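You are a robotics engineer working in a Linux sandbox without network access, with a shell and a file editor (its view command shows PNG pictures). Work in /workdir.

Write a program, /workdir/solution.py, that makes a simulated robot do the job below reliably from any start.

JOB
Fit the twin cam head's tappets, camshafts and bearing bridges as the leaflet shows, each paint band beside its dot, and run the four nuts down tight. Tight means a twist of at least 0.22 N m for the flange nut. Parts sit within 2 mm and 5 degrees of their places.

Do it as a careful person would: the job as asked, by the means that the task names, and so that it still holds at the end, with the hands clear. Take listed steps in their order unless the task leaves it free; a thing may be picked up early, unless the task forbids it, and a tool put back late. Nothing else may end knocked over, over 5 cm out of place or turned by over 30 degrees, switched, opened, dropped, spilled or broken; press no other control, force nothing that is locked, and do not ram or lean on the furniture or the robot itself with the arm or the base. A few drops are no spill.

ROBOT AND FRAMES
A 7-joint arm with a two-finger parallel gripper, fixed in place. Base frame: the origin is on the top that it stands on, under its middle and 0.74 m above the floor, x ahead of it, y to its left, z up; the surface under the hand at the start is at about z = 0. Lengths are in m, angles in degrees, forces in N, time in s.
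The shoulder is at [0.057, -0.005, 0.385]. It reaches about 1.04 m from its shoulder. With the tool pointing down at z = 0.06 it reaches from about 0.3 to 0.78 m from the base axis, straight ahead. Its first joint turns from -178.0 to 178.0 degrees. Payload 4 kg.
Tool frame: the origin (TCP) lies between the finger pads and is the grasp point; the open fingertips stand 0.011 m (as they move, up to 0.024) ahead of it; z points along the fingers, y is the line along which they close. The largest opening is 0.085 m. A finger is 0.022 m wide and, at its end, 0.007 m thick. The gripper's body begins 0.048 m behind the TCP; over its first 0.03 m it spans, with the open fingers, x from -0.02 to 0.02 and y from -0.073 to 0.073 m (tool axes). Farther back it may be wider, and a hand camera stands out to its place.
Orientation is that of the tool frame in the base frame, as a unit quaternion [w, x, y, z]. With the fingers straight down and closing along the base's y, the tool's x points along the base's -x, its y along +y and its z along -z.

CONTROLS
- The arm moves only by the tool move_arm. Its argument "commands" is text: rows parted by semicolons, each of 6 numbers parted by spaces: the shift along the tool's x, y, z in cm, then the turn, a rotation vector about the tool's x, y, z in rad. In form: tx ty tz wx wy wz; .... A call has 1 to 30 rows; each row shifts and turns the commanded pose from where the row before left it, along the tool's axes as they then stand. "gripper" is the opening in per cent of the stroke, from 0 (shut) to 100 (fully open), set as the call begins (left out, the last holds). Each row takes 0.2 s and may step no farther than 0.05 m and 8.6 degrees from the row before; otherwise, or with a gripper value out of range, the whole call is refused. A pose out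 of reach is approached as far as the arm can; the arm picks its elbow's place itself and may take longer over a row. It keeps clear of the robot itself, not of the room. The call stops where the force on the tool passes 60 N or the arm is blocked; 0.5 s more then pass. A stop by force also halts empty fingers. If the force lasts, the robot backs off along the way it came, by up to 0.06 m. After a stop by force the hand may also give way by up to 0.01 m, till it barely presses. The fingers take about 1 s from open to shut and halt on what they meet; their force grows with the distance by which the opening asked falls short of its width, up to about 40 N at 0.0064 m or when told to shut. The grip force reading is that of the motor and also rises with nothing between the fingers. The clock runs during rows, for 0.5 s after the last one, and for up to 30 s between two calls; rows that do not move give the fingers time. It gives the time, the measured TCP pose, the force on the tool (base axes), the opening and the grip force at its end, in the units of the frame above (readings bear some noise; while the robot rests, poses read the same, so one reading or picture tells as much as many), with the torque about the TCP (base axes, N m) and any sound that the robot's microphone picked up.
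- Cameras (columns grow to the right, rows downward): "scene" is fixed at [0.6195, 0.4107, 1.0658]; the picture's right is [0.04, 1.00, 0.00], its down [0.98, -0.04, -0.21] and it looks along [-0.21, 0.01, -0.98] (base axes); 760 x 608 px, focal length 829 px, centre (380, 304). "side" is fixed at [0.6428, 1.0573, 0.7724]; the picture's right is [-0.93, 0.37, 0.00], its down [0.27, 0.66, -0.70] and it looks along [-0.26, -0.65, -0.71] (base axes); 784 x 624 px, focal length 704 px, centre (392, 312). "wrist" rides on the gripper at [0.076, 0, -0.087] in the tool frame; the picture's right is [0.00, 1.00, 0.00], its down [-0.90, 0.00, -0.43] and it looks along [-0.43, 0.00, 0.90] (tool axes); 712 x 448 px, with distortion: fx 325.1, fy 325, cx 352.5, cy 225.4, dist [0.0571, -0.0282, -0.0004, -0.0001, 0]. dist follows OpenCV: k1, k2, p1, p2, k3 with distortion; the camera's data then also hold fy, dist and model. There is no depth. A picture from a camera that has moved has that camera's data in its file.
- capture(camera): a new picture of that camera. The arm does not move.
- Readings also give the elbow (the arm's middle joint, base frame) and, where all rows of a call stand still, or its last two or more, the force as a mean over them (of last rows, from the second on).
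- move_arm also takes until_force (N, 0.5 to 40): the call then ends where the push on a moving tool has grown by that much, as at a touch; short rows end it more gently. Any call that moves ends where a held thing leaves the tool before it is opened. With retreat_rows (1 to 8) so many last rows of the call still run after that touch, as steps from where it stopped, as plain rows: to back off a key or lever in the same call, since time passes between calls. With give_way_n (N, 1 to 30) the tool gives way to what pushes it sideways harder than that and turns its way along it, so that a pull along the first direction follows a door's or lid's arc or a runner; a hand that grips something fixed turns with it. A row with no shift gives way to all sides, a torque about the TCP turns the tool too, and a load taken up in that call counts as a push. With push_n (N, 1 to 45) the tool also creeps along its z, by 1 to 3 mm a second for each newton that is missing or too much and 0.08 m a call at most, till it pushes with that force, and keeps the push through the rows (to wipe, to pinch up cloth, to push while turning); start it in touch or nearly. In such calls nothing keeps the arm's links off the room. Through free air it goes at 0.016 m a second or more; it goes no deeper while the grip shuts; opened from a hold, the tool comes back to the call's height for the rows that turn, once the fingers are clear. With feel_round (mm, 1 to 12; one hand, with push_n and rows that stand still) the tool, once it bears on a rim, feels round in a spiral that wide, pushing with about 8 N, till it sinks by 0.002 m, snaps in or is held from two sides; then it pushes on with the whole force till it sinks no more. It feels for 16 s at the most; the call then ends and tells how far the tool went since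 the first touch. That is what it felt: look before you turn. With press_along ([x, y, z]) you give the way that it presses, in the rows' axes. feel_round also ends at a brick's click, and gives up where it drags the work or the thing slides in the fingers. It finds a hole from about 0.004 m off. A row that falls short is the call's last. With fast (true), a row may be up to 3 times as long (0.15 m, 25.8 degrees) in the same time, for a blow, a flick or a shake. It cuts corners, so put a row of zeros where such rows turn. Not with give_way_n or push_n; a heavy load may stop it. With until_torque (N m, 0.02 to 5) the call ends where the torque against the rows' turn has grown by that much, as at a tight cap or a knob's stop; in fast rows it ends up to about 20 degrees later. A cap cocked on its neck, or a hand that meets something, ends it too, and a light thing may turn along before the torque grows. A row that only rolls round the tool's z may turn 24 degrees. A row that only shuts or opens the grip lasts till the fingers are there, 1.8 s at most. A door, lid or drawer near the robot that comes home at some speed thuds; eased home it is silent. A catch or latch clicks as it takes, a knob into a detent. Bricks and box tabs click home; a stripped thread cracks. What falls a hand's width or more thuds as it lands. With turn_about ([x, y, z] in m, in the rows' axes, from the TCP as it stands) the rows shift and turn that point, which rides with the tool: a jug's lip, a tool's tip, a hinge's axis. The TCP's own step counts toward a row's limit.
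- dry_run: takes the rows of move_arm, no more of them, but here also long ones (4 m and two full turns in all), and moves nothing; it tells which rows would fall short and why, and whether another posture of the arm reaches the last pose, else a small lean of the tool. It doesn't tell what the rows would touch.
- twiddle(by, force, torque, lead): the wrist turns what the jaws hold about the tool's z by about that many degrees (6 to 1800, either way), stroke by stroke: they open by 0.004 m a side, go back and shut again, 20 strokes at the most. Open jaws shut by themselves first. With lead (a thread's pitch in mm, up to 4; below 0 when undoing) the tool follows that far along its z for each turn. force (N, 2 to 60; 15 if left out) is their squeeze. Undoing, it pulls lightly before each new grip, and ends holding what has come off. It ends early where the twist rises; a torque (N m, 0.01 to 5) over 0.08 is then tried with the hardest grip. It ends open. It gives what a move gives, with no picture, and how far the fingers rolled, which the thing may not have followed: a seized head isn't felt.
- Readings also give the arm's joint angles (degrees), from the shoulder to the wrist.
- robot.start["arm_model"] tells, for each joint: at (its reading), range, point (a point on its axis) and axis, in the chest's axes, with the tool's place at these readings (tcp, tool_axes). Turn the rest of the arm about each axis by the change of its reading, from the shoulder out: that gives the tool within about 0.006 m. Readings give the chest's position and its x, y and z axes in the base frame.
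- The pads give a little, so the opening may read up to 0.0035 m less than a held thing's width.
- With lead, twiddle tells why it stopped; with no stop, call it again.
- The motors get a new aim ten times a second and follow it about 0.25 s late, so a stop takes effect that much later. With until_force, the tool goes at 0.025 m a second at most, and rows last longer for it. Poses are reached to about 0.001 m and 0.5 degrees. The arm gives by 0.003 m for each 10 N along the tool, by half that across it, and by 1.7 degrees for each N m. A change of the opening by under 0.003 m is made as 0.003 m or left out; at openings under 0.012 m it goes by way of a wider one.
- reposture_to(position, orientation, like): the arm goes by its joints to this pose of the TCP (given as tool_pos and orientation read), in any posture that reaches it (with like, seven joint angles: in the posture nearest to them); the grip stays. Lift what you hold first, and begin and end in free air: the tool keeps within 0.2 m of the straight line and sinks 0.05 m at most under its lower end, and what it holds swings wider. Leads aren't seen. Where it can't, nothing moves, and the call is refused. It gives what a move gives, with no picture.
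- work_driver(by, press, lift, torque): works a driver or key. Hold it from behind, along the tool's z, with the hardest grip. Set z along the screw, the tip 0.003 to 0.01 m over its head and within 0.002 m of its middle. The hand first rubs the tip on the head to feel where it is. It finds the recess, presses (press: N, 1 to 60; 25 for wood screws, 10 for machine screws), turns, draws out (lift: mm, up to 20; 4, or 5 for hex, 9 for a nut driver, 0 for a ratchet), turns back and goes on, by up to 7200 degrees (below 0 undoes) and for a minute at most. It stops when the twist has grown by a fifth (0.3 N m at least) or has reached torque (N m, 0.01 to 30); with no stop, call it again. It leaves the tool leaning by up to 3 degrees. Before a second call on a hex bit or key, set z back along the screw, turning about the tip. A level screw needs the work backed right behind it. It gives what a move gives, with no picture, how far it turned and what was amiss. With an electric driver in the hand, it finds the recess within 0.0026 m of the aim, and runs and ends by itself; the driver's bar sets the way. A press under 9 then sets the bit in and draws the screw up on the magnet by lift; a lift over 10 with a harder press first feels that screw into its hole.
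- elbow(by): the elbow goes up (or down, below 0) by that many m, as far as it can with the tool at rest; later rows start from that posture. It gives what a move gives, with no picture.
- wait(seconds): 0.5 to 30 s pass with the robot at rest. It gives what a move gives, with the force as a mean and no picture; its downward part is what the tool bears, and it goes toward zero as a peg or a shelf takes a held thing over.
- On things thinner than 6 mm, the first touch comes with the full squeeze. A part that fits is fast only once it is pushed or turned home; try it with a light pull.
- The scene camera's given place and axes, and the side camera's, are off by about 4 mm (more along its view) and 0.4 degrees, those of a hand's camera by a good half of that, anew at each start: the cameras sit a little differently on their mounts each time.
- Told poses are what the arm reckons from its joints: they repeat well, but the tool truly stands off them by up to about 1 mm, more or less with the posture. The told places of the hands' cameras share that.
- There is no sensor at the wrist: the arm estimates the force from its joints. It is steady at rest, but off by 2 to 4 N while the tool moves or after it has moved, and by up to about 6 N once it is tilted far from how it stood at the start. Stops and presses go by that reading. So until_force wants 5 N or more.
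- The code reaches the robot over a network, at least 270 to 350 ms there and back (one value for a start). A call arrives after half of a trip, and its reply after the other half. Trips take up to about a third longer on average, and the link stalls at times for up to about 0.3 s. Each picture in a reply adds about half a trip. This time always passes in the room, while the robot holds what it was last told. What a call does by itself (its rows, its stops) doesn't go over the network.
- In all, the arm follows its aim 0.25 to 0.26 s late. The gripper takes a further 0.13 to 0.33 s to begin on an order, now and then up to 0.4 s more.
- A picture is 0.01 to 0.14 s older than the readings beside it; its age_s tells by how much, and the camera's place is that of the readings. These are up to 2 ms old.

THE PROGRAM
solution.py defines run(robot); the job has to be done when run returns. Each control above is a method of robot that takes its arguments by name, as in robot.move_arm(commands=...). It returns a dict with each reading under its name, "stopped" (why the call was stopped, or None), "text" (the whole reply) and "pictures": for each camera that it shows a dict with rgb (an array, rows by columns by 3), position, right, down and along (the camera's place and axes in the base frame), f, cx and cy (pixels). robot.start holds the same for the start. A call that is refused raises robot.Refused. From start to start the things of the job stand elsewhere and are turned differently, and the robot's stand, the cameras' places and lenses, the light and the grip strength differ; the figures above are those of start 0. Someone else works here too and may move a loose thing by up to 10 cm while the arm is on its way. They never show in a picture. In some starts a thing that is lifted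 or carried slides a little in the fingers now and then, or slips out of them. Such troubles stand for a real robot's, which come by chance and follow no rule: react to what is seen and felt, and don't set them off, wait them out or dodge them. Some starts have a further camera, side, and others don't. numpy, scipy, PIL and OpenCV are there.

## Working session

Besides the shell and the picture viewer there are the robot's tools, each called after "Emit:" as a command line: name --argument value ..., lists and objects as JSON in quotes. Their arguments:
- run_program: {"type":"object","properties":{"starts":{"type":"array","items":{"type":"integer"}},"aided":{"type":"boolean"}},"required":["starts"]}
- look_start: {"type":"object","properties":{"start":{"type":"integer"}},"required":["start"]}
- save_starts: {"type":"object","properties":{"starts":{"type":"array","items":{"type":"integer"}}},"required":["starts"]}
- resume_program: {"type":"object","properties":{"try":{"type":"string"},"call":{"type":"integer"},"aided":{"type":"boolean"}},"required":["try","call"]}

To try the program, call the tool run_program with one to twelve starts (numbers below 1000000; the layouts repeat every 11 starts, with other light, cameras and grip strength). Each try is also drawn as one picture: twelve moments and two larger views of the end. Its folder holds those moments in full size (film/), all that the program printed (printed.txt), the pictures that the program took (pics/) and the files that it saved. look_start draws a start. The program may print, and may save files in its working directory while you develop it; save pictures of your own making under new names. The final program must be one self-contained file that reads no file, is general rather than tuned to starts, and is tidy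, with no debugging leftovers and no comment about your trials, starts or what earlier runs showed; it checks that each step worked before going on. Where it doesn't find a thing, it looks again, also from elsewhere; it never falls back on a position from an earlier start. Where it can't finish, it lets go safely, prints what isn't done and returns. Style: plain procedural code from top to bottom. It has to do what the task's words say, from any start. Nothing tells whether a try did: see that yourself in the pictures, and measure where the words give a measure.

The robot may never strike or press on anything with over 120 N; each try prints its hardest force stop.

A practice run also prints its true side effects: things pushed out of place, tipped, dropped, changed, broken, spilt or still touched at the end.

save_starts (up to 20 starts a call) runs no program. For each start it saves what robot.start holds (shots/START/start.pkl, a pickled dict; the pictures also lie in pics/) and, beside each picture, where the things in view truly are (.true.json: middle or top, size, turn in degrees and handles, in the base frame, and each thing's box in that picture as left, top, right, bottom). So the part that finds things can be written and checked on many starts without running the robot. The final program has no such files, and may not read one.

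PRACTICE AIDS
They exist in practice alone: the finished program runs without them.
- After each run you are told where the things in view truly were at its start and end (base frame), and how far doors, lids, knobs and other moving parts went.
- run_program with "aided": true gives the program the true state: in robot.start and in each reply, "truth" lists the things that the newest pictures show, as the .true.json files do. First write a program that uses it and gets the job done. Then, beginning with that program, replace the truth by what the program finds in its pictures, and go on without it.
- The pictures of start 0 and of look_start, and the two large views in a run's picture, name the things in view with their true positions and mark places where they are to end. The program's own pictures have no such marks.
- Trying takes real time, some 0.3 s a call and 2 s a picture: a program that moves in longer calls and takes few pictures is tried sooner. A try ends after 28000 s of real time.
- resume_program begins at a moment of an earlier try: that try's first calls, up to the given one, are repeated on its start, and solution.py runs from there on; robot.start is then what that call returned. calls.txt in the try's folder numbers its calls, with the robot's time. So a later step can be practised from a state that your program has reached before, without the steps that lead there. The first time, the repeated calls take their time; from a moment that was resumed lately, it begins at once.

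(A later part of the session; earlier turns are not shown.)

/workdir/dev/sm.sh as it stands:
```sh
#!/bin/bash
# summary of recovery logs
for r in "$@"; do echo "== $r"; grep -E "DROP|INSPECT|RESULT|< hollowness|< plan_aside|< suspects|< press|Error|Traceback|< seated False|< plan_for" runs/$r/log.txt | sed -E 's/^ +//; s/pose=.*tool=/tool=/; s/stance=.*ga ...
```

Emit:
run_program --starts '[56,66,67,68,69,70,71,72,73,74,75,76]'

```text
start 56: the program ran to its end; ended at 1221 s after 630 calls; force stops 0; side effects: none; picture: runs/036_start56/film.png
truly, at the start (base frame, m): twin cam head middle [0.387, 0.413, 0.058], turned 171.0 degrees; inlet tappet middle [0.328, 0.011, 0.017], turned 100.0 degrees; inlet tappet middle [0.319, 0.061, 0.017], turned 100.0 degrees; inlet tappet middle [0.311, 0.11, 0.017], turned 100.0 degrees; inlet tappet middle [0.302, 0.159, 0.017], turned 100.0 degrees; inlet camshaft middle [0.318, 0.678, 0.032], turned 85.0 degrees; exhaust tappet middle [0.382, 0.021, 0.017], turned 100.0 degrees; exhaust tappet middle [0.373, 0.07, 0.017], turned 100.0 degrees; exhaust tappet middle [0.365, 0.119, 0.017], turned 100.0 degrees; exhaust tappet middle [0.356, 0.169, 0.017], turned 100.0 degrees; exhaust camshaft middle [0.374, 0.673, 0.032], turned 85.0 degrees; bearing bridge middle [0.41, 0.625, 0.014], turned -5.0 degrees; bearing bridge middle [0.444, 0.622, 0.014], turned -5.0 degrees; flange nut middle [0.436, 0.03, 0.015], turned 100.0 degrees; flange nut middle [0.428, 0.08, 0.015], turned 100.0 degrees; flange nut middle [0.419, 0.129, 0.015], turned 100.0 degrees
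truly, at the end (base frame, m): twin cam head middle [0.393, 0.42, 0.058], turned 172.0 degrees; inlet tappet middle [0.314, 0.402, 0.058], turned 30.0 degrees; inlet tappet middle [0.355, 0.397, 0.058], turned 139.0 degrees; inlet tappet middle [0.423, 0.387, 0.058], turned 118.0 degrees; inlet tappet middle [0.464, 0.382, 0.058], turned 108.0 degrees; inlet camshaft middle [0.382, 0.393, 0.086], turned 172.0 degrees; exhaust tappet middle [0.322, 0.458, 0.058], turned 95.0 degrees; exhaust tappet middle [0.363, 0.452, 0.058], turned 169.0 degrees; exhaust tappet middle [0.431, 0.443, 0.058], turned 119.0 degrees; exhaust tappet middle [0.472, 0.437, 0.058], turned -86.0 degrees; exhaust camshaft middle [0.389, 0.448, 0.086], turned 172.0 degrees; bearing bridge middle [0.495, 0.406, 0.095], turned -8.0 degrees; bearing bridge middle [0.291, 0.434, 0.095], turned -8.0 degrees; flange nut middle [0.284, 0.387, 0.108], turned 100.0 degrees; flange nut middle [0.297, 0.481, 0.108], turned 71.0 degrees; flange nut middle [0.488, 0.358, 0.108], turned 131.0 degrees
robot time 1221, calls 630, pics 143, real 1404

start 66: the program ran to its end; ended at 1208 s after 685 calls; force stops 0; side effects: none; picture: runs/036_start66/film.png
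truly, at the start (base frame, m): twin cam head middle [0.41, 0.368, 0.058], turned 11.0 degrees; inlet tappet middle [0.333, 0.043, 0.017], turned 96.0 degrees; inlet tappet middle [0.327, 0.092, 0.017], turned 96.0 degrees; inlet tappet middle [0.322, 0.142, 0.017], turned 96.0 degrees; inlet tappet middle [0.316, 0.192, 0.017], turned 96.0 degrees; inlet camshaft middle [0.302, 0.682, 0.032], turned 89.0 degrees; exhaust tappet middle [0.387, 0.049, 0.017], turned 96.0 degrees; exhaust tappet middle [0.382, 0.098, 0.017], turned 96.0 degrees; exhaust tappet middle [0.376, 0.148, 0.017], turned 96.0 degrees; exhaust tappet middle [0.371, 0.198, 0.017], turned 96.0 degrees; exhaust camshaft middle [0.358, 0.681, 0.032], turned 89.0 degrees; bearing bridge middle [0.397, 0.635, 0.014], turned -1.0 degrees; bearing bridge middle [0.431, 0.634, 0.014], turned -1.0 degrees; flange nut middle [0.442, 0.055, 0.015], turned 96.0 degrees; flange nut middle [0.437, 0.104, 0.015], turned 96.0 degrees; flange nut middle [0.431, 0.154, 0.015], turned 96.0 degrees
truly, at the end (base frame, m): twin cam head middle [0.41, 0.365, 0.058], turned 10.0 degrees; inlet tappet middle [0.48, 0.406, 0.058], turned -69.0 degrees; inlet tappet middle [0.439, 0.399, 0.058], turned 120.0 degrees; inlet tappet middle [0.371, 0.387, 0.058], turned 119.0 degrees; inlet tappet middle [0.331, 0.38, 0.058], turned 76.0 degrees; inlet camshaft middle [0.412, 0.394, 0.086], turned 10.0 degrees; exhaust tappet middle [0.489, 0.351, 0.058], turned -104.0 degrees; exhaust tappet middle [0.449, 0.343, 0.058], turned 156.0 degrees; exhaust tappet middle [0.381, 0.332, 0.058], turned 120.0 degrees; exhaust tappet middle [0.341, 0.325, 0.058], turned 111.0 degrees; exhaust camshaft middle [0.423, 0.339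, 0.086], turned 10.0 degrees; bearing bridge middle [0.309, 0.347, 0.095], turned 10.0 degrees; bearing bridge middle [0.512, 0.383, 0.095], turned 10.0 degrees; flange nut middle [0.503, 0.43, 0.108], turned 150.0 degrees; flange nut middle [0.52, 0.336, 0.108], turned 150.0 degrees; flange nut middle [0.301, 0.394, 0.108], turned 89.0 degrees
robot time 1208, calls 685, pics 145, real 1393

start 67: the program ran to its end; ended at 1457 s after 741 calls; force stops 0; side effects: none; picture: runs/036_start67/film.png
truly, at the start (base frame, m): twin cam head middle [0.387, 0.413, 0.058], turned 171.0 degrees; inlet tappet middle [0.328, 0.011, 0.017], turned 100.0 degrees; inlet tappet middle [0.319, 0.061, 0.017], turned 100.0 degrees; inlet tappet middle [0.311, 0.11, 0.017], turned 100.0 degrees; inlet tappet middle [0.302, 0.159, 0.017], turned 100.0 degrees; inlet camshaft middle [0.318, 0.678, 0.032], turned 85.0 degrees; exhaust tappet middle [0.382, 0.021, 0.017], turned 100.0 degrees; exhaust tappet middle [0.373, 0.07, 0.017], turned 100.0 degrees; exhaust tappet middle [0.365, 0.119, 0.017], turned 100.0 degrees; exhaust tappet middle [0.356, 0.169, 0.017], turned 100.0 degrees; exhaust camshaft middle [0.374, 0.673, 0.032], turned 85.0 degrees; bearing bridge middle [0.41, 0.625, 0.014], turned -5.0 degrees; bearing bridge middle [0.444, 0.622, 0.014], turned -5.0 degrees; flange nut middle [0.436, 0.03, 0.015], turned 100.0 degrees; flange nut middle [0.428, 0.08, 0.015], turned 100.0 degrees; flange nut middle [0.419, 0.129, 0.015], turned 100.0 degrees
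truly, at the end (base frame, m): twin cam head middle [0.39, 0.417, 0.058], turned 172.0 degrees; inlet tappet middle [0.312, 0.399, 0.058], turned 94.0 degrees; inlet tappet middle [0.353, 0.394, 0.058], turned 137.0 degrees; inlet tappet middle [0.421, 0.384, 0.058], turned 75.0 degrees; inlet tappet middle [0.462, 0.379, 0.058], turned 109.0 degrees; inlet camshaft middle [0.379, 0.39, 0.086], turned 172.0 degrees; exhaust tappet middle [0.32, 0.455, 0.058], turned 92.0 degrees; exhaust tappet middle [0.36, 0.449, 0.058], turned 169.0 degrees; exhaust tappet middle [0.428, 0.44, 0.058], turned 116.0 degrees; exhaust tappet middle [0.469, 0.434, 0.058], turned -85.0 degrees; exhaust camshaft middle [0.386, 0.446, 0.086], turned 172.0 degrees; bearing bridge middle [0.493, 0.403, 0.095], turned -8.0 degrees; bearing bridge middle [0.289, 0.431, 0.095], turned -8.0 degrees; flange nut middle [0.282, 0.384, 0.108], turned 99.0 degrees; flange nut middle [0.295, 0.478, 0.108], turned 69.0 degrees; flange nut middle [0.486, 0.356, 0.108], turned 100.0 degrees
robot time 1457, calls 741, pics 162, real 1486

start 68: the program ran to its end; ended at 1294 s after 720 calls; force stops 0; side effects: none; picture: runs/036_start68/film.png
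truly, at the start (base frame, m): twin cam head middle [0.343, 0.312, 0.058], turned 169.0 degrees; inlet tappet middle [0.737, 0.28, 0.017], turned -167.0 degrees; inlet tappet middle [0.688, 0.269, 0.017], turned -167.0 degrees; inlet tappet middle [0.639, 0.257, 0.017], turned -167.0 degrees; inlet tappet middle [0.59, 0.246, 0.017], turned -167.0 degrees; inlet camshaft middle [0.036, 0.265, 0.032], turned 172.0 degrees; exhaust tappet middle [0.724, 0.334, 0.017], turned -167.0 degrees; exhaust tappet middle [0.675, 0.322, 0.017], turned -167.0 degrees; exhaust tappet middle [0.627, 0.311, 0.017], turned -167.0 degrees; exhaust tappet middle [0.578, 0.3, 0.017], turned -167.0 degrees; exhaust camshaft middle [0.044, 0.32, 0.032], turned 172.0 degrees; bearing bridge middle [0.094, 0.353, 0.014], turned 82.0 degrees; bearing bridge middle [0.099, 0.387, 0.014], turned 82.0 degrees; flange nut middle [0.712, 0.387, 0.015], turned -167.0 degrees; flange nut middle [0.663, 0.376, 0.015], turned -167.0 degrees; flange nut middle [0.614, 0.365, 0.015], turned -167.0 degrees
truly, at the end (base frame, m): twin cam head middle [0.346, 0.315, 0.058], turned 168.0 degrees; inlet tappet middle [0.267, 0.304, 0.058], turned -1.0 degrees; inlet tappet middle [0.307, 0.295, 0.058], turned -150.0 degrees; inlet tappet middle [0.375, 0.281, 0.058], turned -150.0 degrees; inlet tappet middle [0.415, 0.273, 0.058], turned -2.0 degrees; inlet camshaft middle [0.334, 0.289, 0.086], turned 168.0 degrees; exhaust tappet middle [0.278, 0.358, 0.058], turned -2.0 degrees; exhaust tappet middle [0.318, 0.35, 0.058], turned -115.0 degrees; exhaust tappet middle [0.386, 0.336, 0.058], turned -150.0 degrees; exhaust tappet middle [0.426, 0.327, 0.058], turned -2.0 degrees; exhaust camshaft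 middle [0.345, 0.344, 0.086], turned 168.0 degrees; bearing bridge middle [0.448, 0.294, 0.095], turned -12.0 degrees; bearing bridge middle [0.246, 0.337, 0.095], turned 168.0 degrees; flange nut middle [0.236, 0.29, 0.108], turned -144.0 degrees; flange nut middle [0.255, 0.383, 0.108], turned 127.0 degrees; flange nut middle [0.437, 0.248, 0.108], turned -174.0 degrees
robot time 1294, calls 720, pics 144, real 1526

start 69: the program ran to its end; ended at 1168 s after 623 calls; force stops 0; side effects: none; picture: runs/036_start69/film.png
truly, at the start (base frame, m): twin cam head middle [0.36, 0.333, 0.058], turned 91.0 degrees; inlet tappet middle [0.298, -0.052, 0.017], turned 86.0 degrees; inlet tappet middle [0.302, -0.002, 0.017], turned 86.0 degrees; inlet tappet middle [0.305, 0.048, 0.017], turned 86.0 degrees; inlet tappet middle [0.309, 0.098, 0.017], turned 86.0 degrees; inlet camshaft middle [0.314, 0.629, 0.032], turned 92.0 degrees; exhaust tappet middle [0.353, -0.056, 0.017], turned 86.0 degrees; exhaust tappet middle [0.357, -0.006, 0.017], turned 86.0 degrees; exhaust tappet middle [0.36, 0.044, 0.017], turned 86.0 degrees; exhaust tappet middle [0.364, 0.094, 0.017], turned 86.0 degrees; exhaust camshaft middle [0.37, 0.631, 0.032], turned 92.0 degrees; bearing bridge middle [0.411, 0.587, 0.014], turned 2.0 degrees; bearing bridge middle [0.445, 0.588, 0.014], turned 2.0 degrees; flange nut middle [0.408, -0.06, 0.015], turned 86.0 degrees; flange nut middle [0.412, -0.01, 0.015], turned 86.0 degrees; flange nut middle [0.415, 0.04, 0.015], turned 86.0 degrees
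truly, at the end (base frame, m): twin cam head middle [0.368, 0.329, 0.058], turned 90.0 degrees; inlet tappet middle [0.34, 0.404, 0.058], turned 74.0 degrees; inlet tappet middle [0.34, 0.363, 0.058], turned 118.0 degrees; inlet tappet middle [0.341, 0.295, 0.058], turned 124.0 degrees; inlet tappet middle [0.341, 0.253, 0.058], turned 101.0 degrees; inlet camshaft middle [0.34, 0.337, 0.086], turned 90.0 degrees; exhaust tappet middle [0.396, 0.405, 0.058], turned -8.0 degrees; exhaust tappet middle [0.396, 0.364, 0.058], turned 164.0 degrees; exhaust tappet middle [0.396, 0.295, 0.058], turned 120.0 degrees; exhaust tappet middle [0.396, 0.254, 0.058], turned 173.0 degrees; exhaust camshaft middle [0.396, 0.337, 0.086], turned 90.0 degrees; bearing bridge middle [0.369, 0.226, 0.095], turned -90.0 degrees; bearing bridge middle [0.368, 0.432, 0.095], turned -90.0 degrees; flange nut middle [0.32, 0.432, 0.108], turned 74.0 degrees; flange nut middle [0.415, 0.432, 0.108], turned -167.0 degrees; flange nut middle [0.321, 0.226, 0.108], turned 104.0 degrees
robot time 1168, calls 623, pics 140, real 1309

start 70: the program ran to its end; ended at 1420 s after 708 calls; force stops 0; side effects: none; picture: runs/036_start70/film.png
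truly, at the start (base frame, m): twin cam head middle [0.338, 0.327, 0.058], turned -102.0 degrees; inlet tappet middle [0.708, 0.281, 0.017], turned -179.0 degrees; inlet tappet middle [0.658, 0.279, 0.017], turned -179.0 degrees; inlet tappet middle [0.608, 0.278, 0.017], turned -179.0 degrees; inlet tappet middle [0.558, 0.277, 0.017], turned -179.0 degrees; inlet camshaft middle [0.014, 0.28, 0.032], turned -172.0 degrees; exhaust tappet middle [0.707, 0.336, 0.017], turned -179.0 degrees; exhaust tappet middle [0.657, 0.334, 0.017], turned -179.0 degrees; exhaust tappet middle [0.607, 0.333, 0.017], turned -179.0 degrees; exhaust tappet middle [0.557, 0.332, 0.017], turned -179.0 degrees; exhaust camshaft middle [0.006, 0.335, 0.032], turned -172.0 degrees; bearing bridge middle [0.045, 0.381, 0.014], turned 98.0 degrees; bearing bridge middle [0.041, 0.415, 0.014], turned 98.0 degrees; flange nut middle [0.705, 0.391, 0.015], turned -179.0 degrees; flange nut middle [0.655, 0.389, 0.015], turned -179.0 degrees; flange nut middle [0.605, 0.388, 0.015], turned -179.0 degrees
truly, at the end (base frame, m): twin cam head middle [0.337, 0.328, 0.058], turned -102.0 degrees; inlet tappet middle [0.349, 0.248, 0.058], turned -46.0 degrees; inlet tappet middle [0.357, 0.288, 0.058], turned -157.0 degrees; inlet tappet middle [0.372, 0.356, 0.058], turned -160.0 degrees; inlet tappet middle [0.38, 0.396, 0.058], turned -157.0 degrees; inlet camshaft middle [0.363, 0.315, 0.086], turned -102.0 degrees; exhaust tappet middle [0.294, 0.26, 0.058], turned 22.0 degrees; exhaust tappet middle [0.303, 0.3, 0.058], turned -112.0 degrees; exhaust tappet middle [0.317, 0.367, 0.058], turned -159.0 degrees; exhaust tappet middle [0.326, 0.407, 0.058], turned 80.0 degrees; exhaust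 camshaft middle [0.308, 0.327, 0.086], turned -102.0 degrees; bearing bridge middle [0.359, 0.429, 0.095], turned 78.0 degrees; bearing bridge middle [0.315, 0.227, 0.095], turned 78.0 degrees; flange nut middle [0.362, 0.217, 0.108], turned -150.0 degrees; flange nut middle [0.269, 0.237, 0.108], turned 153.0 degrees; flange nut middle [0.405, 0.418, 0.108], turned -178.0 degrees
robot time 1420, calls 708, pics 160, real 1496

start 71: the program ran to its end; ended at 1138 s after 590 calls; force stops 0; side effects: none; picture: runs/036_start71/film.png
truly, at the start (base frame, m): twin cam head middle [0.363, 0.289, 0.058], turned 156.0 degrees; inlet tappet middle [0.333, -0.07, 0.017], turned 101.0 degrees; inlet tappet middle [0.324, -0.021, 0.017], turned 101.0 degrees; inlet tappet middle [0.314, 0.028, 0.017], turned 101.0 degrees; inlet tappet middle [0.304, 0.077, 0.017], turned 101.0 degrees; inlet camshaft middle [0.317, 0.645, 0.032], turned 97.0 degrees; exhaust tappet middle [0.387, -0.059, 0.017], turned 101.0 degrees; exhaust tappet middle [0.378, -0.01, 0.017], turned 101.0 degrees; exhaust tappet middle [0.368, 0.039, 0.017], turned 101.0 degrees; exhaust tappet middle [0.358, 0.088, 0.017], turned 101.0 degrees; exhaust camshaft middle [0.373, 0.652, 0.032], turned 97.0 degrees; bearing bridge middle [0.418, 0.612, 0.014], turned 7.0 degrees; bearing bridge middle [0.452, 0.616, 0.014], turned 7.0 degrees; flange nut middle [0.441, -0.049, 0.015], turned 101.0 degrees; flange nut middle [0.432, 0.0, 0.015], turned 101.0 degrees; flange nut middle [0.422, 0.049, 0.015], turned 101.0 degrees
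truly, at the end (base frame, m): twin cam head middle [0.368, 0.292, 0.058], turned 156.0 degrees; inlet tappet middle [0.288, 0.297, 0.058], turned 77.0 degrees; inlet tappet middle [0.325, 0.281, 0.058], turned 138.0 degrees; inlet tappet middle [0.388, 0.252, 0.058], turned 137.0 degrees; inlet tappet middle [0.426, 0.236, 0.058], turned 104.0 degrees; inlet camshaft middle [0.35, 0.269, 0.086], turned 156.0 degrees; exhaust tappet middle [0.311, 0.348, 0.058], turned 76.0 degrees; exhaust tappet middle [0.348, 0.332, 0.058], turned -174.0 degrees; exhaust tappet middle [0.411, 0.303, 0.058], turned 139.0 degrees; exhaust tappet middle [0.448, 0.286, 0.058], turned -166.0 degrees; exhaust camshaft middle [0.372, 0.321, 0.086], turned 156.0 degrees; bearing bridge middle [0.463, 0.25, 0.095], turned -24.0 degrees; bearing bridge middle [0.274, 0.334, 0.095], turned -24.0 degrees; flange nut middle [0.255, 0.291, 0.108], turned 168.0 degrees; flange nut middle [0.294, 0.377, 0.108], turned 49.0 degrees; flange nut middle [0.443, 0.206, 0.108], turned 78.0 degrees
robot time 1138, calls 590, pics 139, real 1240

start 72: the program ran to its end; ended at 1477 s after 726 calls; force stops 0; side effects: none; picture: runs/036_start72/film.png
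truly, at the start (base frame, m): twin cam head middle [0.353, 0.415, 0.058], turned 159.0 degrees; inlet tappet middle [0.747, 0.35, 0.017], turned -161.0 degrees; inlet tappet middle [0.7, 0.333, 0.017], turned -161.0 degrees; inlet tappet middle [0.653, 0.317, 0.017], turned -161.0 degrees; inlet tappet middle [0.606, 0.301, 0.017], turned -161.0 degrees; inlet camshaft middle [0.028, 0.326, 0.032], turned 165.0 degrees; exhaust tappet middle [0.729, 0.402, 0.017], turned -161.0 degrees; exhaust tappet middle [0.682, 0.385, 0.017], turned -161.0 degrees; exhaust tappet middle [0.635, 0.369, 0.017], turned -161.0 degrees; exhaust tappet middle [0.588, 0.352, 0.017], turned -161.0 degrees; exhaust camshaft middle [0.042, 0.38, 0.032], turned 165.0 degrees; bearing bridge middle [0.096, 0.407, 0.014], turned 75.0 degrees; bearing bridge middle [0.105, 0.44, 0.014], turned 75.0 degrees; flange nut middle [0.711, 0.454, 0.015], turned -161.0 degrees; flange nut middle [0.664, 0.437, 0.015], turned -161.0 degrees; flange nut middle [0.617, 0.421, 0.015], turned -161.0 degrees
truly, at the end (base frame, m): twin cam head middle [0.36, 0.419, 0.058], turned 159.0 degrees; inlet tappet middle [0.28, 0.42, 0.058], turned -53.0 degrees; inlet tappet middle [0.318, 0.405, 0.058], turned 63.0 degrees; inlet tappet middle [0.383, 0.381, 0.058], turned -139.0 degrees; inlet tappet middle [0.421, 0.366, 0.058], turned -4.0 degrees; inlet camshaft middle [0.344, 0.396, 0.086], turned 159.0 degrees; exhaust tappet middle [0.3, 0.472, 0.058], turned 5.0 degrees; exhaust tappet middle [0.338, 0.458, 0.058], turned -122.0 degrees; exhaust tappet middle [0.403, 0.433, 0.058], turned -133.0 degrees; exhaust tappet middle [0.441, 0.418, 0.058], turned -4.0 degrees; exhaust camshaft middle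 [0.364, 0.448, 0.086], turned 159.0 degrees; bearing bridge middle [0.265, 0.456, 0.095], turned -21.0 degrees; bearing bridge middle [0.457, 0.383, 0.095], turned -21.0 degrees; flange nut middle [0.247, 0.411, 0.108], turned -169.0 degrees; flange nut middle [0.281, 0.5, 0.108], turned 116.0 degrees; flange nut middle [0.44, 0.338, 0.108], turned 176.0 degrees
robot time 1477, calls 726, pics 163, real 1567

start 73: the program ran to its end; ended at 1569 s after 811 calls; force stops 2, the hardest at 87 N; side effects: none; picture: runs/036_start73/film.png
truly, at the start (base frame, m): twin cam head middle [0.259, 0.321, 0.058], turned -107.0 degrees; inlet tappet middle [0.674, 0.251, 0.017], turned 170.0 degrees; inlet tappet middle [0.625, 0.26, 0.017], turned 170.0 degrees; inlet tappet middle [0.575, 0.268, 0.017], turned 170.0 degrees; inlet tappet middle [0.526, 0.277, 0.017], turned 170.0 degrees; inlet camshaft middle [-0.023, 0.271, 0.032], turned -177.0 degrees; exhaust tappet middle [0.683, 0.305, 0.017], turned 170.0 degrees; exhaust tappet middle [0.634, 0.314, 0.017], turned 170.0 degrees; exhaust tappet middle [0.585, 0.322, 0.017], turned 170.0 degrees; exhaust tappet middle [0.536, 0.331, 0.017], turned 170.0 degrees; exhaust camshaft middle [-0.026, 0.327, 0.032], turned -177.0 degrees; bearing bridge middle [0.017, 0.37, 0.014], turned 93.0 degrees; bearing bridge middle [0.015, 0.404, 0.014], turned 93.0 degrees; flange nut middle [0.693, 0.359, 0.015], turned 170.0 degrees; flange nut middle [0.643, 0.368, 0.015], turned 170.0 degrees; flange nut middle [0.594, 0.377, 0.015], turned 170.0 degrees
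truly, at the end (base frame, m): twin cam head middle [0.257, 0.323, 0.058], turned -108.0 degrees; inlet tappet middle [0.261, 0.243, 0.058], turned -179.0 degrees; inlet tappet middle [0.273, 0.282, 0.058], turned -165.0 degrees; inlet tappet middle [0.294, 0.348, 0.058], turned -119.0 degrees; inlet tappet middle [0.307, 0.387, 0.058], turned -119.0 degrees; inlet camshaft middle [0.282, 0.308, 0.086], turned -108.0 degrees; exhaust tappet middle [0.208, 0.26, 0.058], turned -119.0 degrees; exhaust tappet middle [0.22, 0.299, 0.058], turned -165.0 degrees; exhaust tappet middle [0.241, 0.364, 0.058], turned -164.0 degrees; exhaust tappet middle [0.253, 0.403, 0.058], turned -164.0 degrees; exhaust camshaft middle [0.229, 0.325, 0.086], turned -108.0 degrees; bearing bridge middle [0.288, 0.422, 0.095], turned 72.0 degrees; bearing bridge middle [0.226, 0.225, 0.095], turned 72.0 degrees; flange nut middle [0.272, 0.211, 0.108], turned -179.0 degrees; flange nut middle [0.181, 0.239, 0.108], turned 152.0 degrees; flange nut middle [0.334, 0.407, 0.108], turned -178.0 degrees
robot time 1569, calls 811, pics 208, real 1618

start 74: the program ran to its end; ended at 1244 s after 656 calls; force stops 0; side effects: none; picture: runs/036_start74/film.png
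truly, at the start (base frame, m): twin cam head middle [0.244, 0.327, 0.058], turned 78.0 degrees; inlet tappet middle [0.698, 0.303, 0.017], turned -160.0 degrees; inlet tappet middle [0.651, 0.287, 0.017], turned -160.0 degrees; inlet tappet middle [0.604, 0.27, 0.017], turned -160.0 degrees; inlet tappet middle [0.557, 0.253, 0.017], turned -160.0 degrees; inlet camshaft middle [-0.013, 0.25, 0.032], turned 174.0 degrees; exhaust tappet middle [0.679, 0.355, 0.017], turned -160.0 degrees; exhaust tappet middle [0.632, 0.338, 0.017], turned -160.0 degrees; exhaust tappet middle [0.585, 0.322, 0.017], turned -160.0 degrees; exhaust tappet middle [0.538, 0.305, 0.017], turned -160.0 degrees; exhaust camshaft middle [-0.007, 0.305, 0.032], turned 174.0 degrees; bearing bridge middle [0.042, 0.34, 0.014], turned 84.0 degrees; bearing bridge middle [0.045, 0.374, 0.014], turned 84.0 degrees; flange nut middle [0.661, 0.407, 0.015], turned -160.0 degrees; flange nut middle [0.614, 0.39, 0.015], turned -160.0 degrees; flange nut middle [0.567, 0.374, 0.015], turned -160.0 degrees
truly, at the end (base frame, m): twin cam head middle [0.248, 0.324, 0.058], turned 79.0 degrees; inlet tappet middle [0.236, 0.404, 0.058], turned -83.0 degrees; inlet tappet middle [0.228, 0.363, 0.058], turned -128.0 degrees; inlet tappet middle [0.214, 0.296, 0.058], turned -128.0 degrees; inlet tappet middle [0.206, 0.256, 0.058], turned -83.0 degrees; inlet camshaft middle [0.222, 0.336, 0.086], turned 79.0 degrees; exhaust tappet middle [0.291, 0.393, 0.058], turned -140.0 degrees; exhaust tappet middle [0.283, 0.352, 0.058], turned -95.0 degrees; exhaust tappet middle [0.269, 0.285, 0.058], turned -140.0 degrees; exhaust tappet middle [0.261, 0.245, 0.058], turned -127.0 degrees; exhaust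 camshaft middle [0.277, 0.325, 0.086], turned 79.0 degrees; bearing bridge middle [0.228, 0.223, 0.095], turned 79.0 degrees; bearing bridge middle [0.269, 0.425, 0.095], turned 79.0 degrees; flange nut middle [0.222, 0.435, 0.108], turned 120.0 degrees; flange nut middle [0.315, 0.416, 0.108], turned -179.0 degrees; flange nut middle [0.182, 0.233, 0.108], turned -150.0 degrees
robot time 1244, calls 656, pics 141, real 1380

start 75: the program ran to its end; ended at 1156 s after 612 calls; force stops 0; side effects: none; picture: runs/036_start75/film.png
truly, at the start (base frame, m): twin cam head middle [0.476, 0.002, 0.058], turned 5.0 degrees; inlet tappet middle [0.707, -0.306, 0.017], turned 144.0 degrees; inlet tappet middle [0.666, -0.277, 0.017], turned 144.0 degrees; inlet tappet middle [0.626, -0.248, 0.017], turned 144.0 degrees; inlet tappet middle [0.585, -0.218, 0.017], turned 144.0 degrees; inlet camshaft middle [0.196, 0.183, 0.032], turned 139.0 degrees; exhaust tappet middle [0.739, -0.262, 0.017], turned 144.0 degrees; exhaust tappet middle [0.699, -0.233, 0.017], turned 144.0 degrees; exhaust tappet middle [0.658, -0.203, 0.017], turned 144.0 degrees; exhaust tappet middle [0.618, -0.174, 0.017], turned 144.0 degrees; exhaust camshaft middle [0.233, 0.225, 0.032], turned 139.0 degrees; bearing bridge middle [0.293, 0.225, 0.014], turned 49.0 degrees; bearing bridge middle [0.316, 0.25, 0.014], turned 49.0 degrees; flange nut middle [0.771, -0.218, 0.015], turned 144.0 degrees; flange nut middle [0.731, -0.188, 0.015], turned 144.0 degrees; flange nut middle [0.69, -0.159, 0.015], turned 144.0 degrees
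truly, at the end (base frame, m): twin cam head middle [0.474, -0.005, 0.058], turned 4.0 degrees; inlet tappet middle [0.548, 0.028, 0.058], turned -152.0 degrees; inlet tappet middle [0.507, 0.025, 0.058], turned 164.0 degrees; inlet tappet middle [0.438, 0.021, 0.058], turned 173.0 degrees; inlet tappet middle [0.397, 0.018, 0.058], turned -107.0 degrees; inlet camshaft middle [0.48, 0.024, 0.086], turned 4.0 degrees; exhaust tappet middle [0.552, -0.028, 0.058], turned 148.0 degrees; exhaust tappet middle [0.511, -0.03, 0.058], turned -164.0 degrees; exhaust tappet middle [0.442, -0.035, 0.058], turned 165.0 degrees; exhaust tappet middle [0.401, -0.037, 0.058], turned 163.0 degrees; exhaust camshaft middle [0.484, -0.032, 0.086], turned 4.0 degrees; bearing bridge middle [0.371, -0.012, 0.095], turned 4.0 degrees; bearing bridge middle [0.577, 0.002, 0.095], turned 4.0 degrees; flange nut middle [0.574, 0.05, 0.108], turned 52.0 degrees; flange nut middle [0.58, -0.045, 0.108], turned 112.0 degrees; flange nut middle [0.369, 0.036, 0.108], turned 83.0 degrees
robot time 1156, calls 612, pics 142, real 1282

start 76: the program ran to its end; ended at 1333 s after 711 calls; force stops 0; side effects: none; picture: runs/036_start76/film.png
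truly, at the start (base frame, m): twin cam head middle [0.321, 0.405, 0.058], turned 175.0 degrees; inlet tappet middle [0.719, 0.318, 0.017], turned -177.0 degrees; inlet tappet middle [0.669, 0.316, 0.017], turned -177.0 degrees; inlet tappet middle [0.62, 0.313, 0.017], turned -177.0 degrees; inlet tappet middle [0.57, 0.31, 0.017], turned -177.0 degrees; inlet camshaft middle [0.033, 0.323, 0.032], turned -169.0 degrees; exhaust tappet middle [0.716, 0.373, 0.017], turned -177.0 degrees; exhaust tappet middle [0.666, 0.37, 0.017], turned -177.0 degrees; exhaust tappet middle [0.616, 0.368, 0.017], turned -177.0 degrees; exhaust tappet middle [0.566, 0.365, 0.017], turned -177.0 degrees; exhaust camshaft middle [0.022, 0.378, 0.032], turned -169.0 degrees; bearing bridge middle [0.058, 0.427, 0.014], turned 101.0 degrees; bearing bridge middle [0.052, 0.46, 0.014], turned 101.0 degrees; flange nut middle [0.713, 0.428, 0.015], turned -177.0 degrees; flange nut middle [0.663, 0.425, 0.015], turned -177.0 degrees; flange nut middle [0.613, 0.422, 0.015], turned -177.0 degrees
truly, at the end (base frame, m): twin cam head middle [0.324, 0.409, 0.058], turned 175.0 degrees; inlet tappet middle [0.247, 0.388, 0.058], turned 28.0 degrees; inlet tappet middle [0.287, 0.384, 0.058], turned -152.0 degrees; inlet tappet middle [0.356, 0.378, 0.058], turned -151.0 degrees; inlet tappet middle [0.397, 0.374, 0.058], turned 0.0 degrees; inlet camshaft middle [0.315, 0.382, 0.086], turned 175.0 degrees; exhaust tappet middle [0.252, 0.444, 0.058], turned 4.0 degrees; exhaust tappet middle [0.293, 0.44, 0.058], turned -124.0 degrees; exhaust tappet middle [0.361, 0.434, 0.058], turned -151.0 degrees; exhaust tappet middle [0.402, 0.43, 0.058], turned 1.0 degrees; exhaust camshaft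 middle [0.32, 0.438, 0.086], turned 175.0 degrees; bearing bridge middle [0.427, 0.4, 0.095], turned -5.0 degrees; bearing bridge middle [0.222, 0.419, 0.095], turned 175.0 degrees; flange nut middle [0.217, 0.371, 0.108], turned -142.0 degrees; flange nut middle [0.226, 0.466, 0.108], turned 129.0 degrees; flange nut middle [0.423, 0.352, 0.108], turned -172.0 degrees
robot time 1333, calls 711, pics 144, real 1497
```

```bash
cd /workdir && cp w/final_v27.py w/tmp_keep.py && W=170 dev/sm.sh 036_start73 036_start67 036_start70 036_start72 | grep -v plan_for; grep -n "stops so far" runs/036_start73/log.txt | awk '{print $1, $NF, $(NF-1), $(NF-5)}' | awk '!s[$4]++'
```

```text
== 036_start73
== 036_start67
< hollowness  -0.5374
< plan_aside  {price=34.27 tool=<[330.8 134.1  32. ] y-0.0 l[-30.  -0.]> width=0.028 rank=1 miss=-0.1745 gap=0.04}
< hollowness  0.2267
< plan_aside  {price=8.713 tool=<[508.7 158.5  25.1] y60.0 l[50.  0.]> width=0.028 rank=0 miss=0 gap=0.04}
< hollowness  0.9934
== 036_start70
< suspects  [[169.9 390.2  15.2] [162.6 390.5  17.8] [182.  387.8  11.6]]
< plan_aside  {price=31.87 tool=<[164.5 390.7  28.4] y176.0 l[-33.3   1.3]> width=0.018 rank=1 miss=0 gap=0.03}
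< plan_aside  {price=9.499 tool=<[200.6 460.1  66.5] y30.0 l[-40.  -0.]> width=0.016 rank=0 miss=0 gap=0.028}
== 036_start72
< suspects  [[730.6 327.5  18.8] [424.7 384.   68. ] [440.4 354.   78. ]]
< hollowness  0.09659
< plan_aside  {price=29.05 tool=<[731.9 328.5  33.2] y-120.0 l[-10.   0.]> width=0.024 rank=1 miss=0 gap=0.036}
< hollowness  0.1807
< plan_aside  {price=8.713 tool=<[363.  266.   25.1] y-0.0 l[50.  0.]> width=0.028 rank=0 miss=0 gap=0.04}
< hollowness  0.9401
< press  0.0003567
600: the stop); are
603: c the from
609: one measured pose
613: N 87 2,
```

```bash
cd /workdir && n=$(grep -n "stops so far" runs/036_start73/log.txt | head -1 | cut -d: -f1); sed -n "$((n-45)),$((n+60))p" runs/036_start73/log.txt | cut -c1-330
```

```text
    #272 t471.3 12r <[-15.6 330.   43.3] y0.9 l[-23.9  -9.2]> e[0.  0.5 0.5] F[-0.6 -1.   2.5] T0.03 g27.5/0 j7 -44 until_force=7 
    < lower_to  0.0004839
    #273 t473.2 1r <[-16.1 329.4  43.5] y1.1 l[-24.   -9.3]> e[-0.5 -0.1  0.7] F[-1.  -2.7  1.7] T0.05 g19.5/26 j7 -44 gap=0 
  < pick  True
  > insert {grip=<[-1.7 -2.1  9.3] y177.4 l[-23.6 -12.8]> take=<[-18.8 327.5  33.4] y-177.4 tilt3 to-84> put=<[  0. -28.  86.] y0.0>}
    #274 t477.0 15r <[230.6 330.6 170.2] y70.1 l[-23.3 -12.7]> e[-0.3 -0.2  0.2] F[-2.  -1.1 -3.6] T0.06 g19.5/26 j7 -10  
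    #275 pic wrist settle[-0.3  0.5 -0.2] e[-0.3  0.2 -0.1]
    < fit measure_held {exhaust camshaft <[231.5 327.8 160. ] y-107.6> n30 s0.70 m0.36 d[1.7 0.1 0. ] [ 0.  -0.1 -0. ]}
    < fit measure_held {exhaust camshaft <[233.9 328.7 148.3] y-107.6> n15 s0.24 m0.33 d[ 0.  -0.4  1.6] [-0. -0.  0.]}
    < fit track_head {head <[258.8 320.8  -0. ] y-107.3> n26 s0.96 m0.55 d[ 0.  -0.4 -0. ] [ 0. -0.  0.]}
    < fit track_head {head <[258.5 320.4   0. ] y-107.2> n26 s0.96 m0.56 d[ 0.4 -0.5  0. ] [-0.  -0.   0.1]}
    > find_head
      #276 t480.0 7r <[257.2 317.5 246.6] y55.9 l[-0.1 -0.2]> e[-0.2 -0.5  0. ] F[-0.8 -0.4 -4.5] T-0.10 g19.5/27 j7 -3  
      #277 pic wrist settle[-0.2  0.4 -0.1] e[-0.2 -0.1 -0.1]
      < head_in  None
      #278 t483.0 1r <[257.7 318.5 246.5] y58.0 l[ 0.1 -0.1]> e[ 0.2  0.5 -0.1] F[-1.   0.1 -4.4] T-0.03 g19.5/27 j7 -1  
      #279 pic wrist settle[-0.3 -0.3 -0.3] e[-0.   0.2 -0.2]
      < head_in  None
      #280 pic scene settle[0. 0. 0.] e[-0.   0.2 -0.2]
      < head_in  <[261.8 323.9   0. ] y-106.9>
      #281 t487.4 1r <[259.6 320.9 246.4] y58.0 tilt180 to0> e[-0.5 -0.4 -0.1] F[-1.3 -1.2 -5.3] T0.03 g19.5/27 j7 -1  
      #282 pic wrist settle[0.2 0.3 0.4] e[-0.2 -0.1  0.1]
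      < head_in  None
      #283 t490.5 1r <[259.7 321.  246.8] y58.0 l[ 0.1 -0.1]> e[-0.4 -0.3  0.2] F[-1.3 -1.2 -5.2] T0.04 g19.5/27 j7 -1  
      #284 pic wrist settle[0.1 0.3 0.1] e[-0.1 -0.   0.2]
      < head_in  None
      #285 t494.7 5r <[260.5 321.8 370.6] y58.0 l[0.  0.3]> e[0.6 0.6 0.6] F[ 0.   0.5 -3.9] T-0.14 g19.5/27 j7 -0  
      #286 t496.6 4r <[369.3 312.6 381.2] y45.6 l[-0.4  0. ]> e[ 1.4 -0.2 -0.6] F[-0.6  0.4 -5.1] T-0.01 g19.5/27 j7 2  
      #287 pic wrist settle[-0.3  0.1 -0.3] e[ 0.5 -0.1 -0.4]
      < head_in  None
      #288 t499.2 1r <[368.9 312.8 381.3] y45.6 l[-0.4  0. ]> e[ 1.  -0.1 -0.5] F[-0.6  0.3 -5.3] T-0.01 g19.5/27 j7 2  
      #289 pic wrist settle[ 0.1 -0.  -0.3] e[ 0.6 -0.1 -0.5]
      < head_in  None
      #290 t503.6 10r <[483.2  -0.2 381.3] y0.2 l[0.  0.1]> e[ 0.1 -0.2 -0.5] F[-1.1 -0.5 -3.6] T0.03 g19.5/26 j7 7  
      #291 pic wrist settle[-0.2  0.3  0.2] e[-0.1  0.1 -0.1]
      < head_in  None
      #292 t507.0 1r <[483.    0.7 381.4] y0.2 l[0.  0.1]> e[-0.1  0.7 -0.4] F[-1.1 -0.5 -3.6] T0.03 g19.5/27 j7 7  
      #293 pic wrist settle[ 0.1 -0.4  0. ] e[-0.1  0.1 -0.2]
      < head_in  None
      #294 t513.7 17r <[ 79.1 476.3 381.9] y87.6 l[0.2 0.1]> e[-0.4  0.1  0.1] F[-0.1 -0.7 -4.2] T-0.14 g19.5/27 j7 -7  
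      #295 pic wrist settle[ 0.2 -0.2  0.4] e[-0.1 -0.   0.1]
      < head_in  None
      #296 t517.0 1r <[ 79.5 476.  382.3] y87.6 l[0.2 0.1]> e[ 0.  -0.2  0.5] F[-0.2 -0.7 -4.1] T-0.14 g19.5/27 j7 -7  
      #297 pic wrist settle[-0.3  0.1  0.1] e[-0.1 -0.1  0.3]
      < head_in  None
      #298 t524.5 23r <[ 343.9 -217.2  375.9] y-29.1 l[ 8.6 -5.2]> e[-24.   95.7  -5.9] F[  7.7  -7.8 -17.1] T0.07 g19.5/26 j7 7  stops so far: 1, the hardest at 87 N ; stopped in row 22: the force on the tool passed its limit at 87 N (the readings are from after the stop); the 
      #299 pic wrist settle[-3.6 -1.3  2.1] e[-0.1 -0.   0.1]
      < head_in  None
      #300 t527.1 4r <[ 341.3 -218.5  378.3] y-30.7 l[ 7.8 -4.6]> e[-26.6  94.4  -3.5] F[-0.2  0.4 -3.1] T-0.11 g19.5/27 j7 7  stops so far: 2, the hardest at 87 N ; stopped in row 2: the force on the tool passed its limit at 60 N (the readings are from after the stop); the c
      #301 pic wrist settle[ 0.7 -0.2 -0. ] e[ 0. -0. -0.]
      < head_in  None
    < find_head  False
  < insert  False
  > set_down <[-16.1 329.4  43.5] y1.1 l[-24.   -9.3]>
    #302 t532.0 19r <[ 15.9 276.6 193. ] y-1.8 l[-21.   -9.2]> e[ 32.  -52.8  23. ] F[-0.5 -1.4 -0.3] T0.07 g0.0/22 j7 -59  heard: thud ; stops so far: 2, the hardest at 87 N ; stopped in row 17: the held thing left the tool; the commanded pose is now the measured one
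  < set_down  False
  > find_part exhaust camshaft [ 15.9 276.6   0. ]
    > find_head
      #303 t534.4 8r <[256.2 321.5 246.3] y-21.7 l[-0.2  0.2]> e[-0.  -0.3 -0.3] F[-1.2  0.1  1.5] T-0.08 g0.0/22 j7 -72  stops so far: 2, the hardest at 87 N
      #304 pic wrist settle[ 0.7 -0.3 -0.5] e[ 0. -0. -0.]
      < head_in  <[259.1 320.7   0. ] y-107.4>
    < find_head  True
    > survey [(array([0.6, 0.3, 0. ]), 0.33, ['inlet tappet', 'exhaust tappet', 'nut'], np.float64(1.0225486402566624)) (array([0.3, 0.3, 0. ]), 0.44, [], np.float64(0.5333019497385978)) (array([-0. ,  0.3,  0. ]), 0.33, ['inlet camshaft', 'exhaust camshaft', 'bridge'], np.float64(-0.2081418813196505)) (array([-0. ,  0.3,  0. ])
      #305 t538.4 1r <[256.4 321.6 246.2] y-21.6 l[-0.1  0.3]> e[-0.6  0.3  0.4] F[-1.1  0.   1.4] T-0.08 g0.0/21 j7 -72  stops so far: 2, the hardest at 87 N
      #306 t540.9 1r <[256.3 321.6 246.1] y-21.6 l[-0.1  0.3]> e[-0.7  0.3  0.3] F[-1.1  0.   1.6] T-0.08 g85.1/0 j7 -72 gap=0.0852 stops so far: 2, the hardest at 87 N
      #307 t544.7 15r <[614.7 332.6 252.3] y88.7 l[-0.2  0.3]> e[-0.6  0.2 -0.5] F[-1.7 -0.2  1.7] T-0.05 g85.1/0 j7 54  stops so far: 2, the hardest at 87 N
      #308 pic wrist settle[ 0.4  0.3 -0.5] e[-0.1  0.1 -0.1]
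      < parts_in  [{nut <[692.6 358.2  19. ] y20.4> n77 s0.94 m0.72 d[-0.   0.3  0. ] [0.  0.  2.4]} {nut <[544.3 384.8  19. ] y18.4> n70 s0.84 m0.70 d[0.2 0.  0. ] [-0.  -0.   0.4]} {nut <[593.7 376.1  19. ] y18.3> n84 s0.94 m0.67 d[0.2 0.2 0. ] [-0.   0.   0.3]} {nut <[643.1 367.2  19. ] y23.1> n78 s0.90 m0.63 d[0.1 0.3 0. ] [
      #309 t548.6 11r <[259.1 360.  360. ] y88.7 l[ 0.  -0.2]> e[-0.6  1.   0.8] F[ 0.5 -1.   0.5] T-0.16 g85.1/0 j7 22  stops so far: 2, the hardest at 87 N
      #310 pic wrist settle[ 0.4  0.  -0.3] e[-0.1  0.4  0.3]
      #311 t551.8 9r <[ -3.2 345.4 252.5] y88.7 l[-0.1 -0.1]> e[-0.1 -0.4 -0.3] F[-0.2  0.5  0.2] T-0.09 g85.1/0 j7 -23  stops so far: 2, the hardest at 87 N
      #312 pic wrist settle[ 0.3  0.  -0.1] e[ 0.1 -0.2 -0.1]
      < parts_in  [{exhaust camshaft <[ 88.4 307.3  32. ] y-142.4> n173 s0.96 m0.53 d[ 0.7 -5.5 -0. ] [-0.  -0.  -0.4]}]
      < parts_in  [{bridge <[ 15.3 403.3  23. ] y-177.3> n108 s1.00 m0.87 d[-0.1  0.3  0. ] [ 0.   0.  -0.2]} {bridge <[ 16.9 369.3  23. ] y-177.3> n108 s1.00 m0.87 d[-0.   0.2  0. ] [0.  0.  0.2]}]
      #313 t557.6 21r <[ -6.4 326.3 253. ] y-109.2 l[-0.1 -0.2]> e[ 0.2 -0.5  0.1] F[0.2 0.1 0. ] T-0.07 g85.1/0 j7 106  stops so far: 2, the hardest at 87 N
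      #314 pic wrist settle[-0.4  0.4 -0.1] e[-0.1 -0.   0. ]
      < parts_in  [{exhaust camshaft <[ 88.2 304.5  32. ] y-147.1> n164 s0.93 m0.47 d[ 0.8 -0.5 -0. ] [ 0.   0.  -1.1]}]
      < parts_in  [{bridge <[ 16.8 369.3  23. ] y2.7> n108 s1.00 m0.86 d[ 0.  -0.1  0. ] [ 0.  -0.  -0.3]} {bridge <[ 15.1 403.3  23. ] y2.6> n108 s1.00 m0.85 d[-0.   0.1  0. ] [ 0.  -0.  -0.3]}]
      #316 t568.8 43r <[257.6 282.6 360.7] y-90.9 l[-0.2  0.2]> e[-0.5  0.1  1.6] F[-0.5  0.4 -1. ] T-0.12 g85.1/0 j7 -147  stops so far: 2, the hardest at 87 N
      #317 pic wrist settle[ 0.3 -0.3 -0.3] e[-0.1 -0.1  0.6]
      #318 t572.6 11r <[614.9 313.4 252.7] y-91.0 l[-0.1  0.1]> e[ 0.1  0.7 -0.1] F[-1.4 -0.2 -0.6] T-0.04 g85.1/0 j7 -120  stops so far: 2, the hardest at 87 N
      #319 pic wrist settle[-0.3 -0.1  0.1] e[-0.1  0.2 -0. ]
      < parts_in  [{nut <[692.6 358.   19. ] y18.6> n81 s1.00 m0.77 d[0.1 0.2 0. ] [0.  0.  0.6]} {nut <[643.2 366.8  19. ] y18.1> n81 s1.00 m0.73 d[0.3 0.  0. ] [0.  0.  0.1]} {nut <[593.9 375.7  19. ] y17.4> n80 s0.99 m0.70 d[-0.1  0.1  0. ] [-0.   0.  -0.6]} {nut <[544.6 384.5  19. ] y19.2> n79 s0.99 m0.68 d[ 0.1 -0.2  0. ] [
    < survey  [pic308 pic310 pic312 pic314]
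    > inspect exhaust camshaft [ 88.4 307.3  32. ]
      #321 t577.6 14r <[124.7 262.9 171.1] y-50.3 l[-0.2  0.1]> e[-0.1 -0.7  1.1] F[ 1.  -0.7  1.2] T-0.06 g85.1/0 j7 -136  stops so far: 2, the hardest at 87 N
      #322 t578.9 1r <[124.6 263.4 158.7] y-50.4 l[-0.1 -0. ]> e[-0.2 -0.2  0.5] F[0.1 0.7 1.5] T-0.05 g85.1/0 j7 -137 until_force=12 stops so far: 2, the hardest at 87 N
      #323 pic wrist settle[-0.2 -0.3 -0.2] e[-0.2 -0.2  0.1]
      #325 t583.3 13r <[131.8 343.7 169.7] y39.8 l[-0.1  0. ]> e[-0.3 -0.  -0.3] F[ 0.6 -0.5 -0.1] T-0.01 g85.1/0 j7 -71  stops so far: 2, the hardest at 87 N
      #326 t584.6 1r <[132.1 343.9 158.4] y39.6 l[-0.1  0. ]> e[-0.   0.2  0.3] F[-1.8 -0.3  1.7] T0.04 g85.1/0 j7 -73 until_force=12 stops so far: 2, the hardest at 87 N
      #327 pic wrist settle[ 0.1 -0.2 -0.1] e[ 0.  -0.   0.1]
      #329 t589.0 13r <[ 51.7 351.  170.8] y129.8 l[0.1 0. ]> e[-0.3 -0.1  0.8] F[-0.8 -0.4  1. ] T-0.10 g85.1/0 j7 -14  stops so far: 2, the hardest at 87 N
      #330 t590.3 1r <[ 51.6 350.8 158.1] y129.9 l[-0.   0.1]> e[-0.4 -0.3  0. ] F[-1.   0.3  1. ] T0.00 g85.1/0 j7 -15 until_force=12 stops so far: 2, the hardest at 87 N
      #331 pic wrist settle[-0.   0.2  0. ] e[-0.2 -0.   0. ]
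      #333 t594.7 13r <[ 44.5 270.8 170.6] y-139.8 l[0.3 0. ]> e[-0.1 -0.2  0.6] F[0.5 0.3 1.2] T-0.06 g85.1/0 j7 54  stops so far: 2, the hardest at 87 N
      #334 t596.0 1r <[ 44.5 271.  159. ] y-140.0 l[0.3 0.1]> e[-0.1 -0.   0.9] F[ 0.3 -0.9  1.2] T-0.01 g85.1/0 j7 52 until_force=12 stops so far: 2, the hardest at 87 N
      #335 pic wrist settle[ 0.2 -0.3 -0.5] e[ 0.  -0.2  0.2]
      < lying_at  {score=0.9388 edges=0.6541 hue=0.7119 pose=<[ 88.8 304.7  27.9] y33.2 tilt10 to32>}
      < fit right_way_round {exhaust camshaft <[ 89.1 304.8  27.8] y-149.7 l[  8.4 -27.2]> n1481 s0.93 m0.51 d[-0.3 -0.3  0.8] [-15.3  -0.2  -0.2]}
      < right_way_round  <[ 89.1 304.8  27.8] y-149.7 l[  8.4 -27.2]>
      < at_rest  <[ 89.1 304.8  27.8] y-149.7 l[  8.4 -27.2]>
    < inspect  True
  < find_part  None
  < step_at  None
  #336 t603.9 1r <[ 44.7 271.  158.7] y-140.0 l[0.3 0. ]> e[-0.   0.2  0.4] F[ 0.1 -0.8  1.2] T0.01 g28.5/0 j7 51 gap=0.028 stops so far: 2, the hardest at 87 N
  < plan_for  {grip=<[ 8.  10.2 -5.1] y-180.0 tilt63 to-90> take=<[ 89.1 304.8  27.8] y-149.7 l[  8.4 -27.2]> put=<[  0.  -28.   91.8] y0.0 tilt99 to-90>}
```

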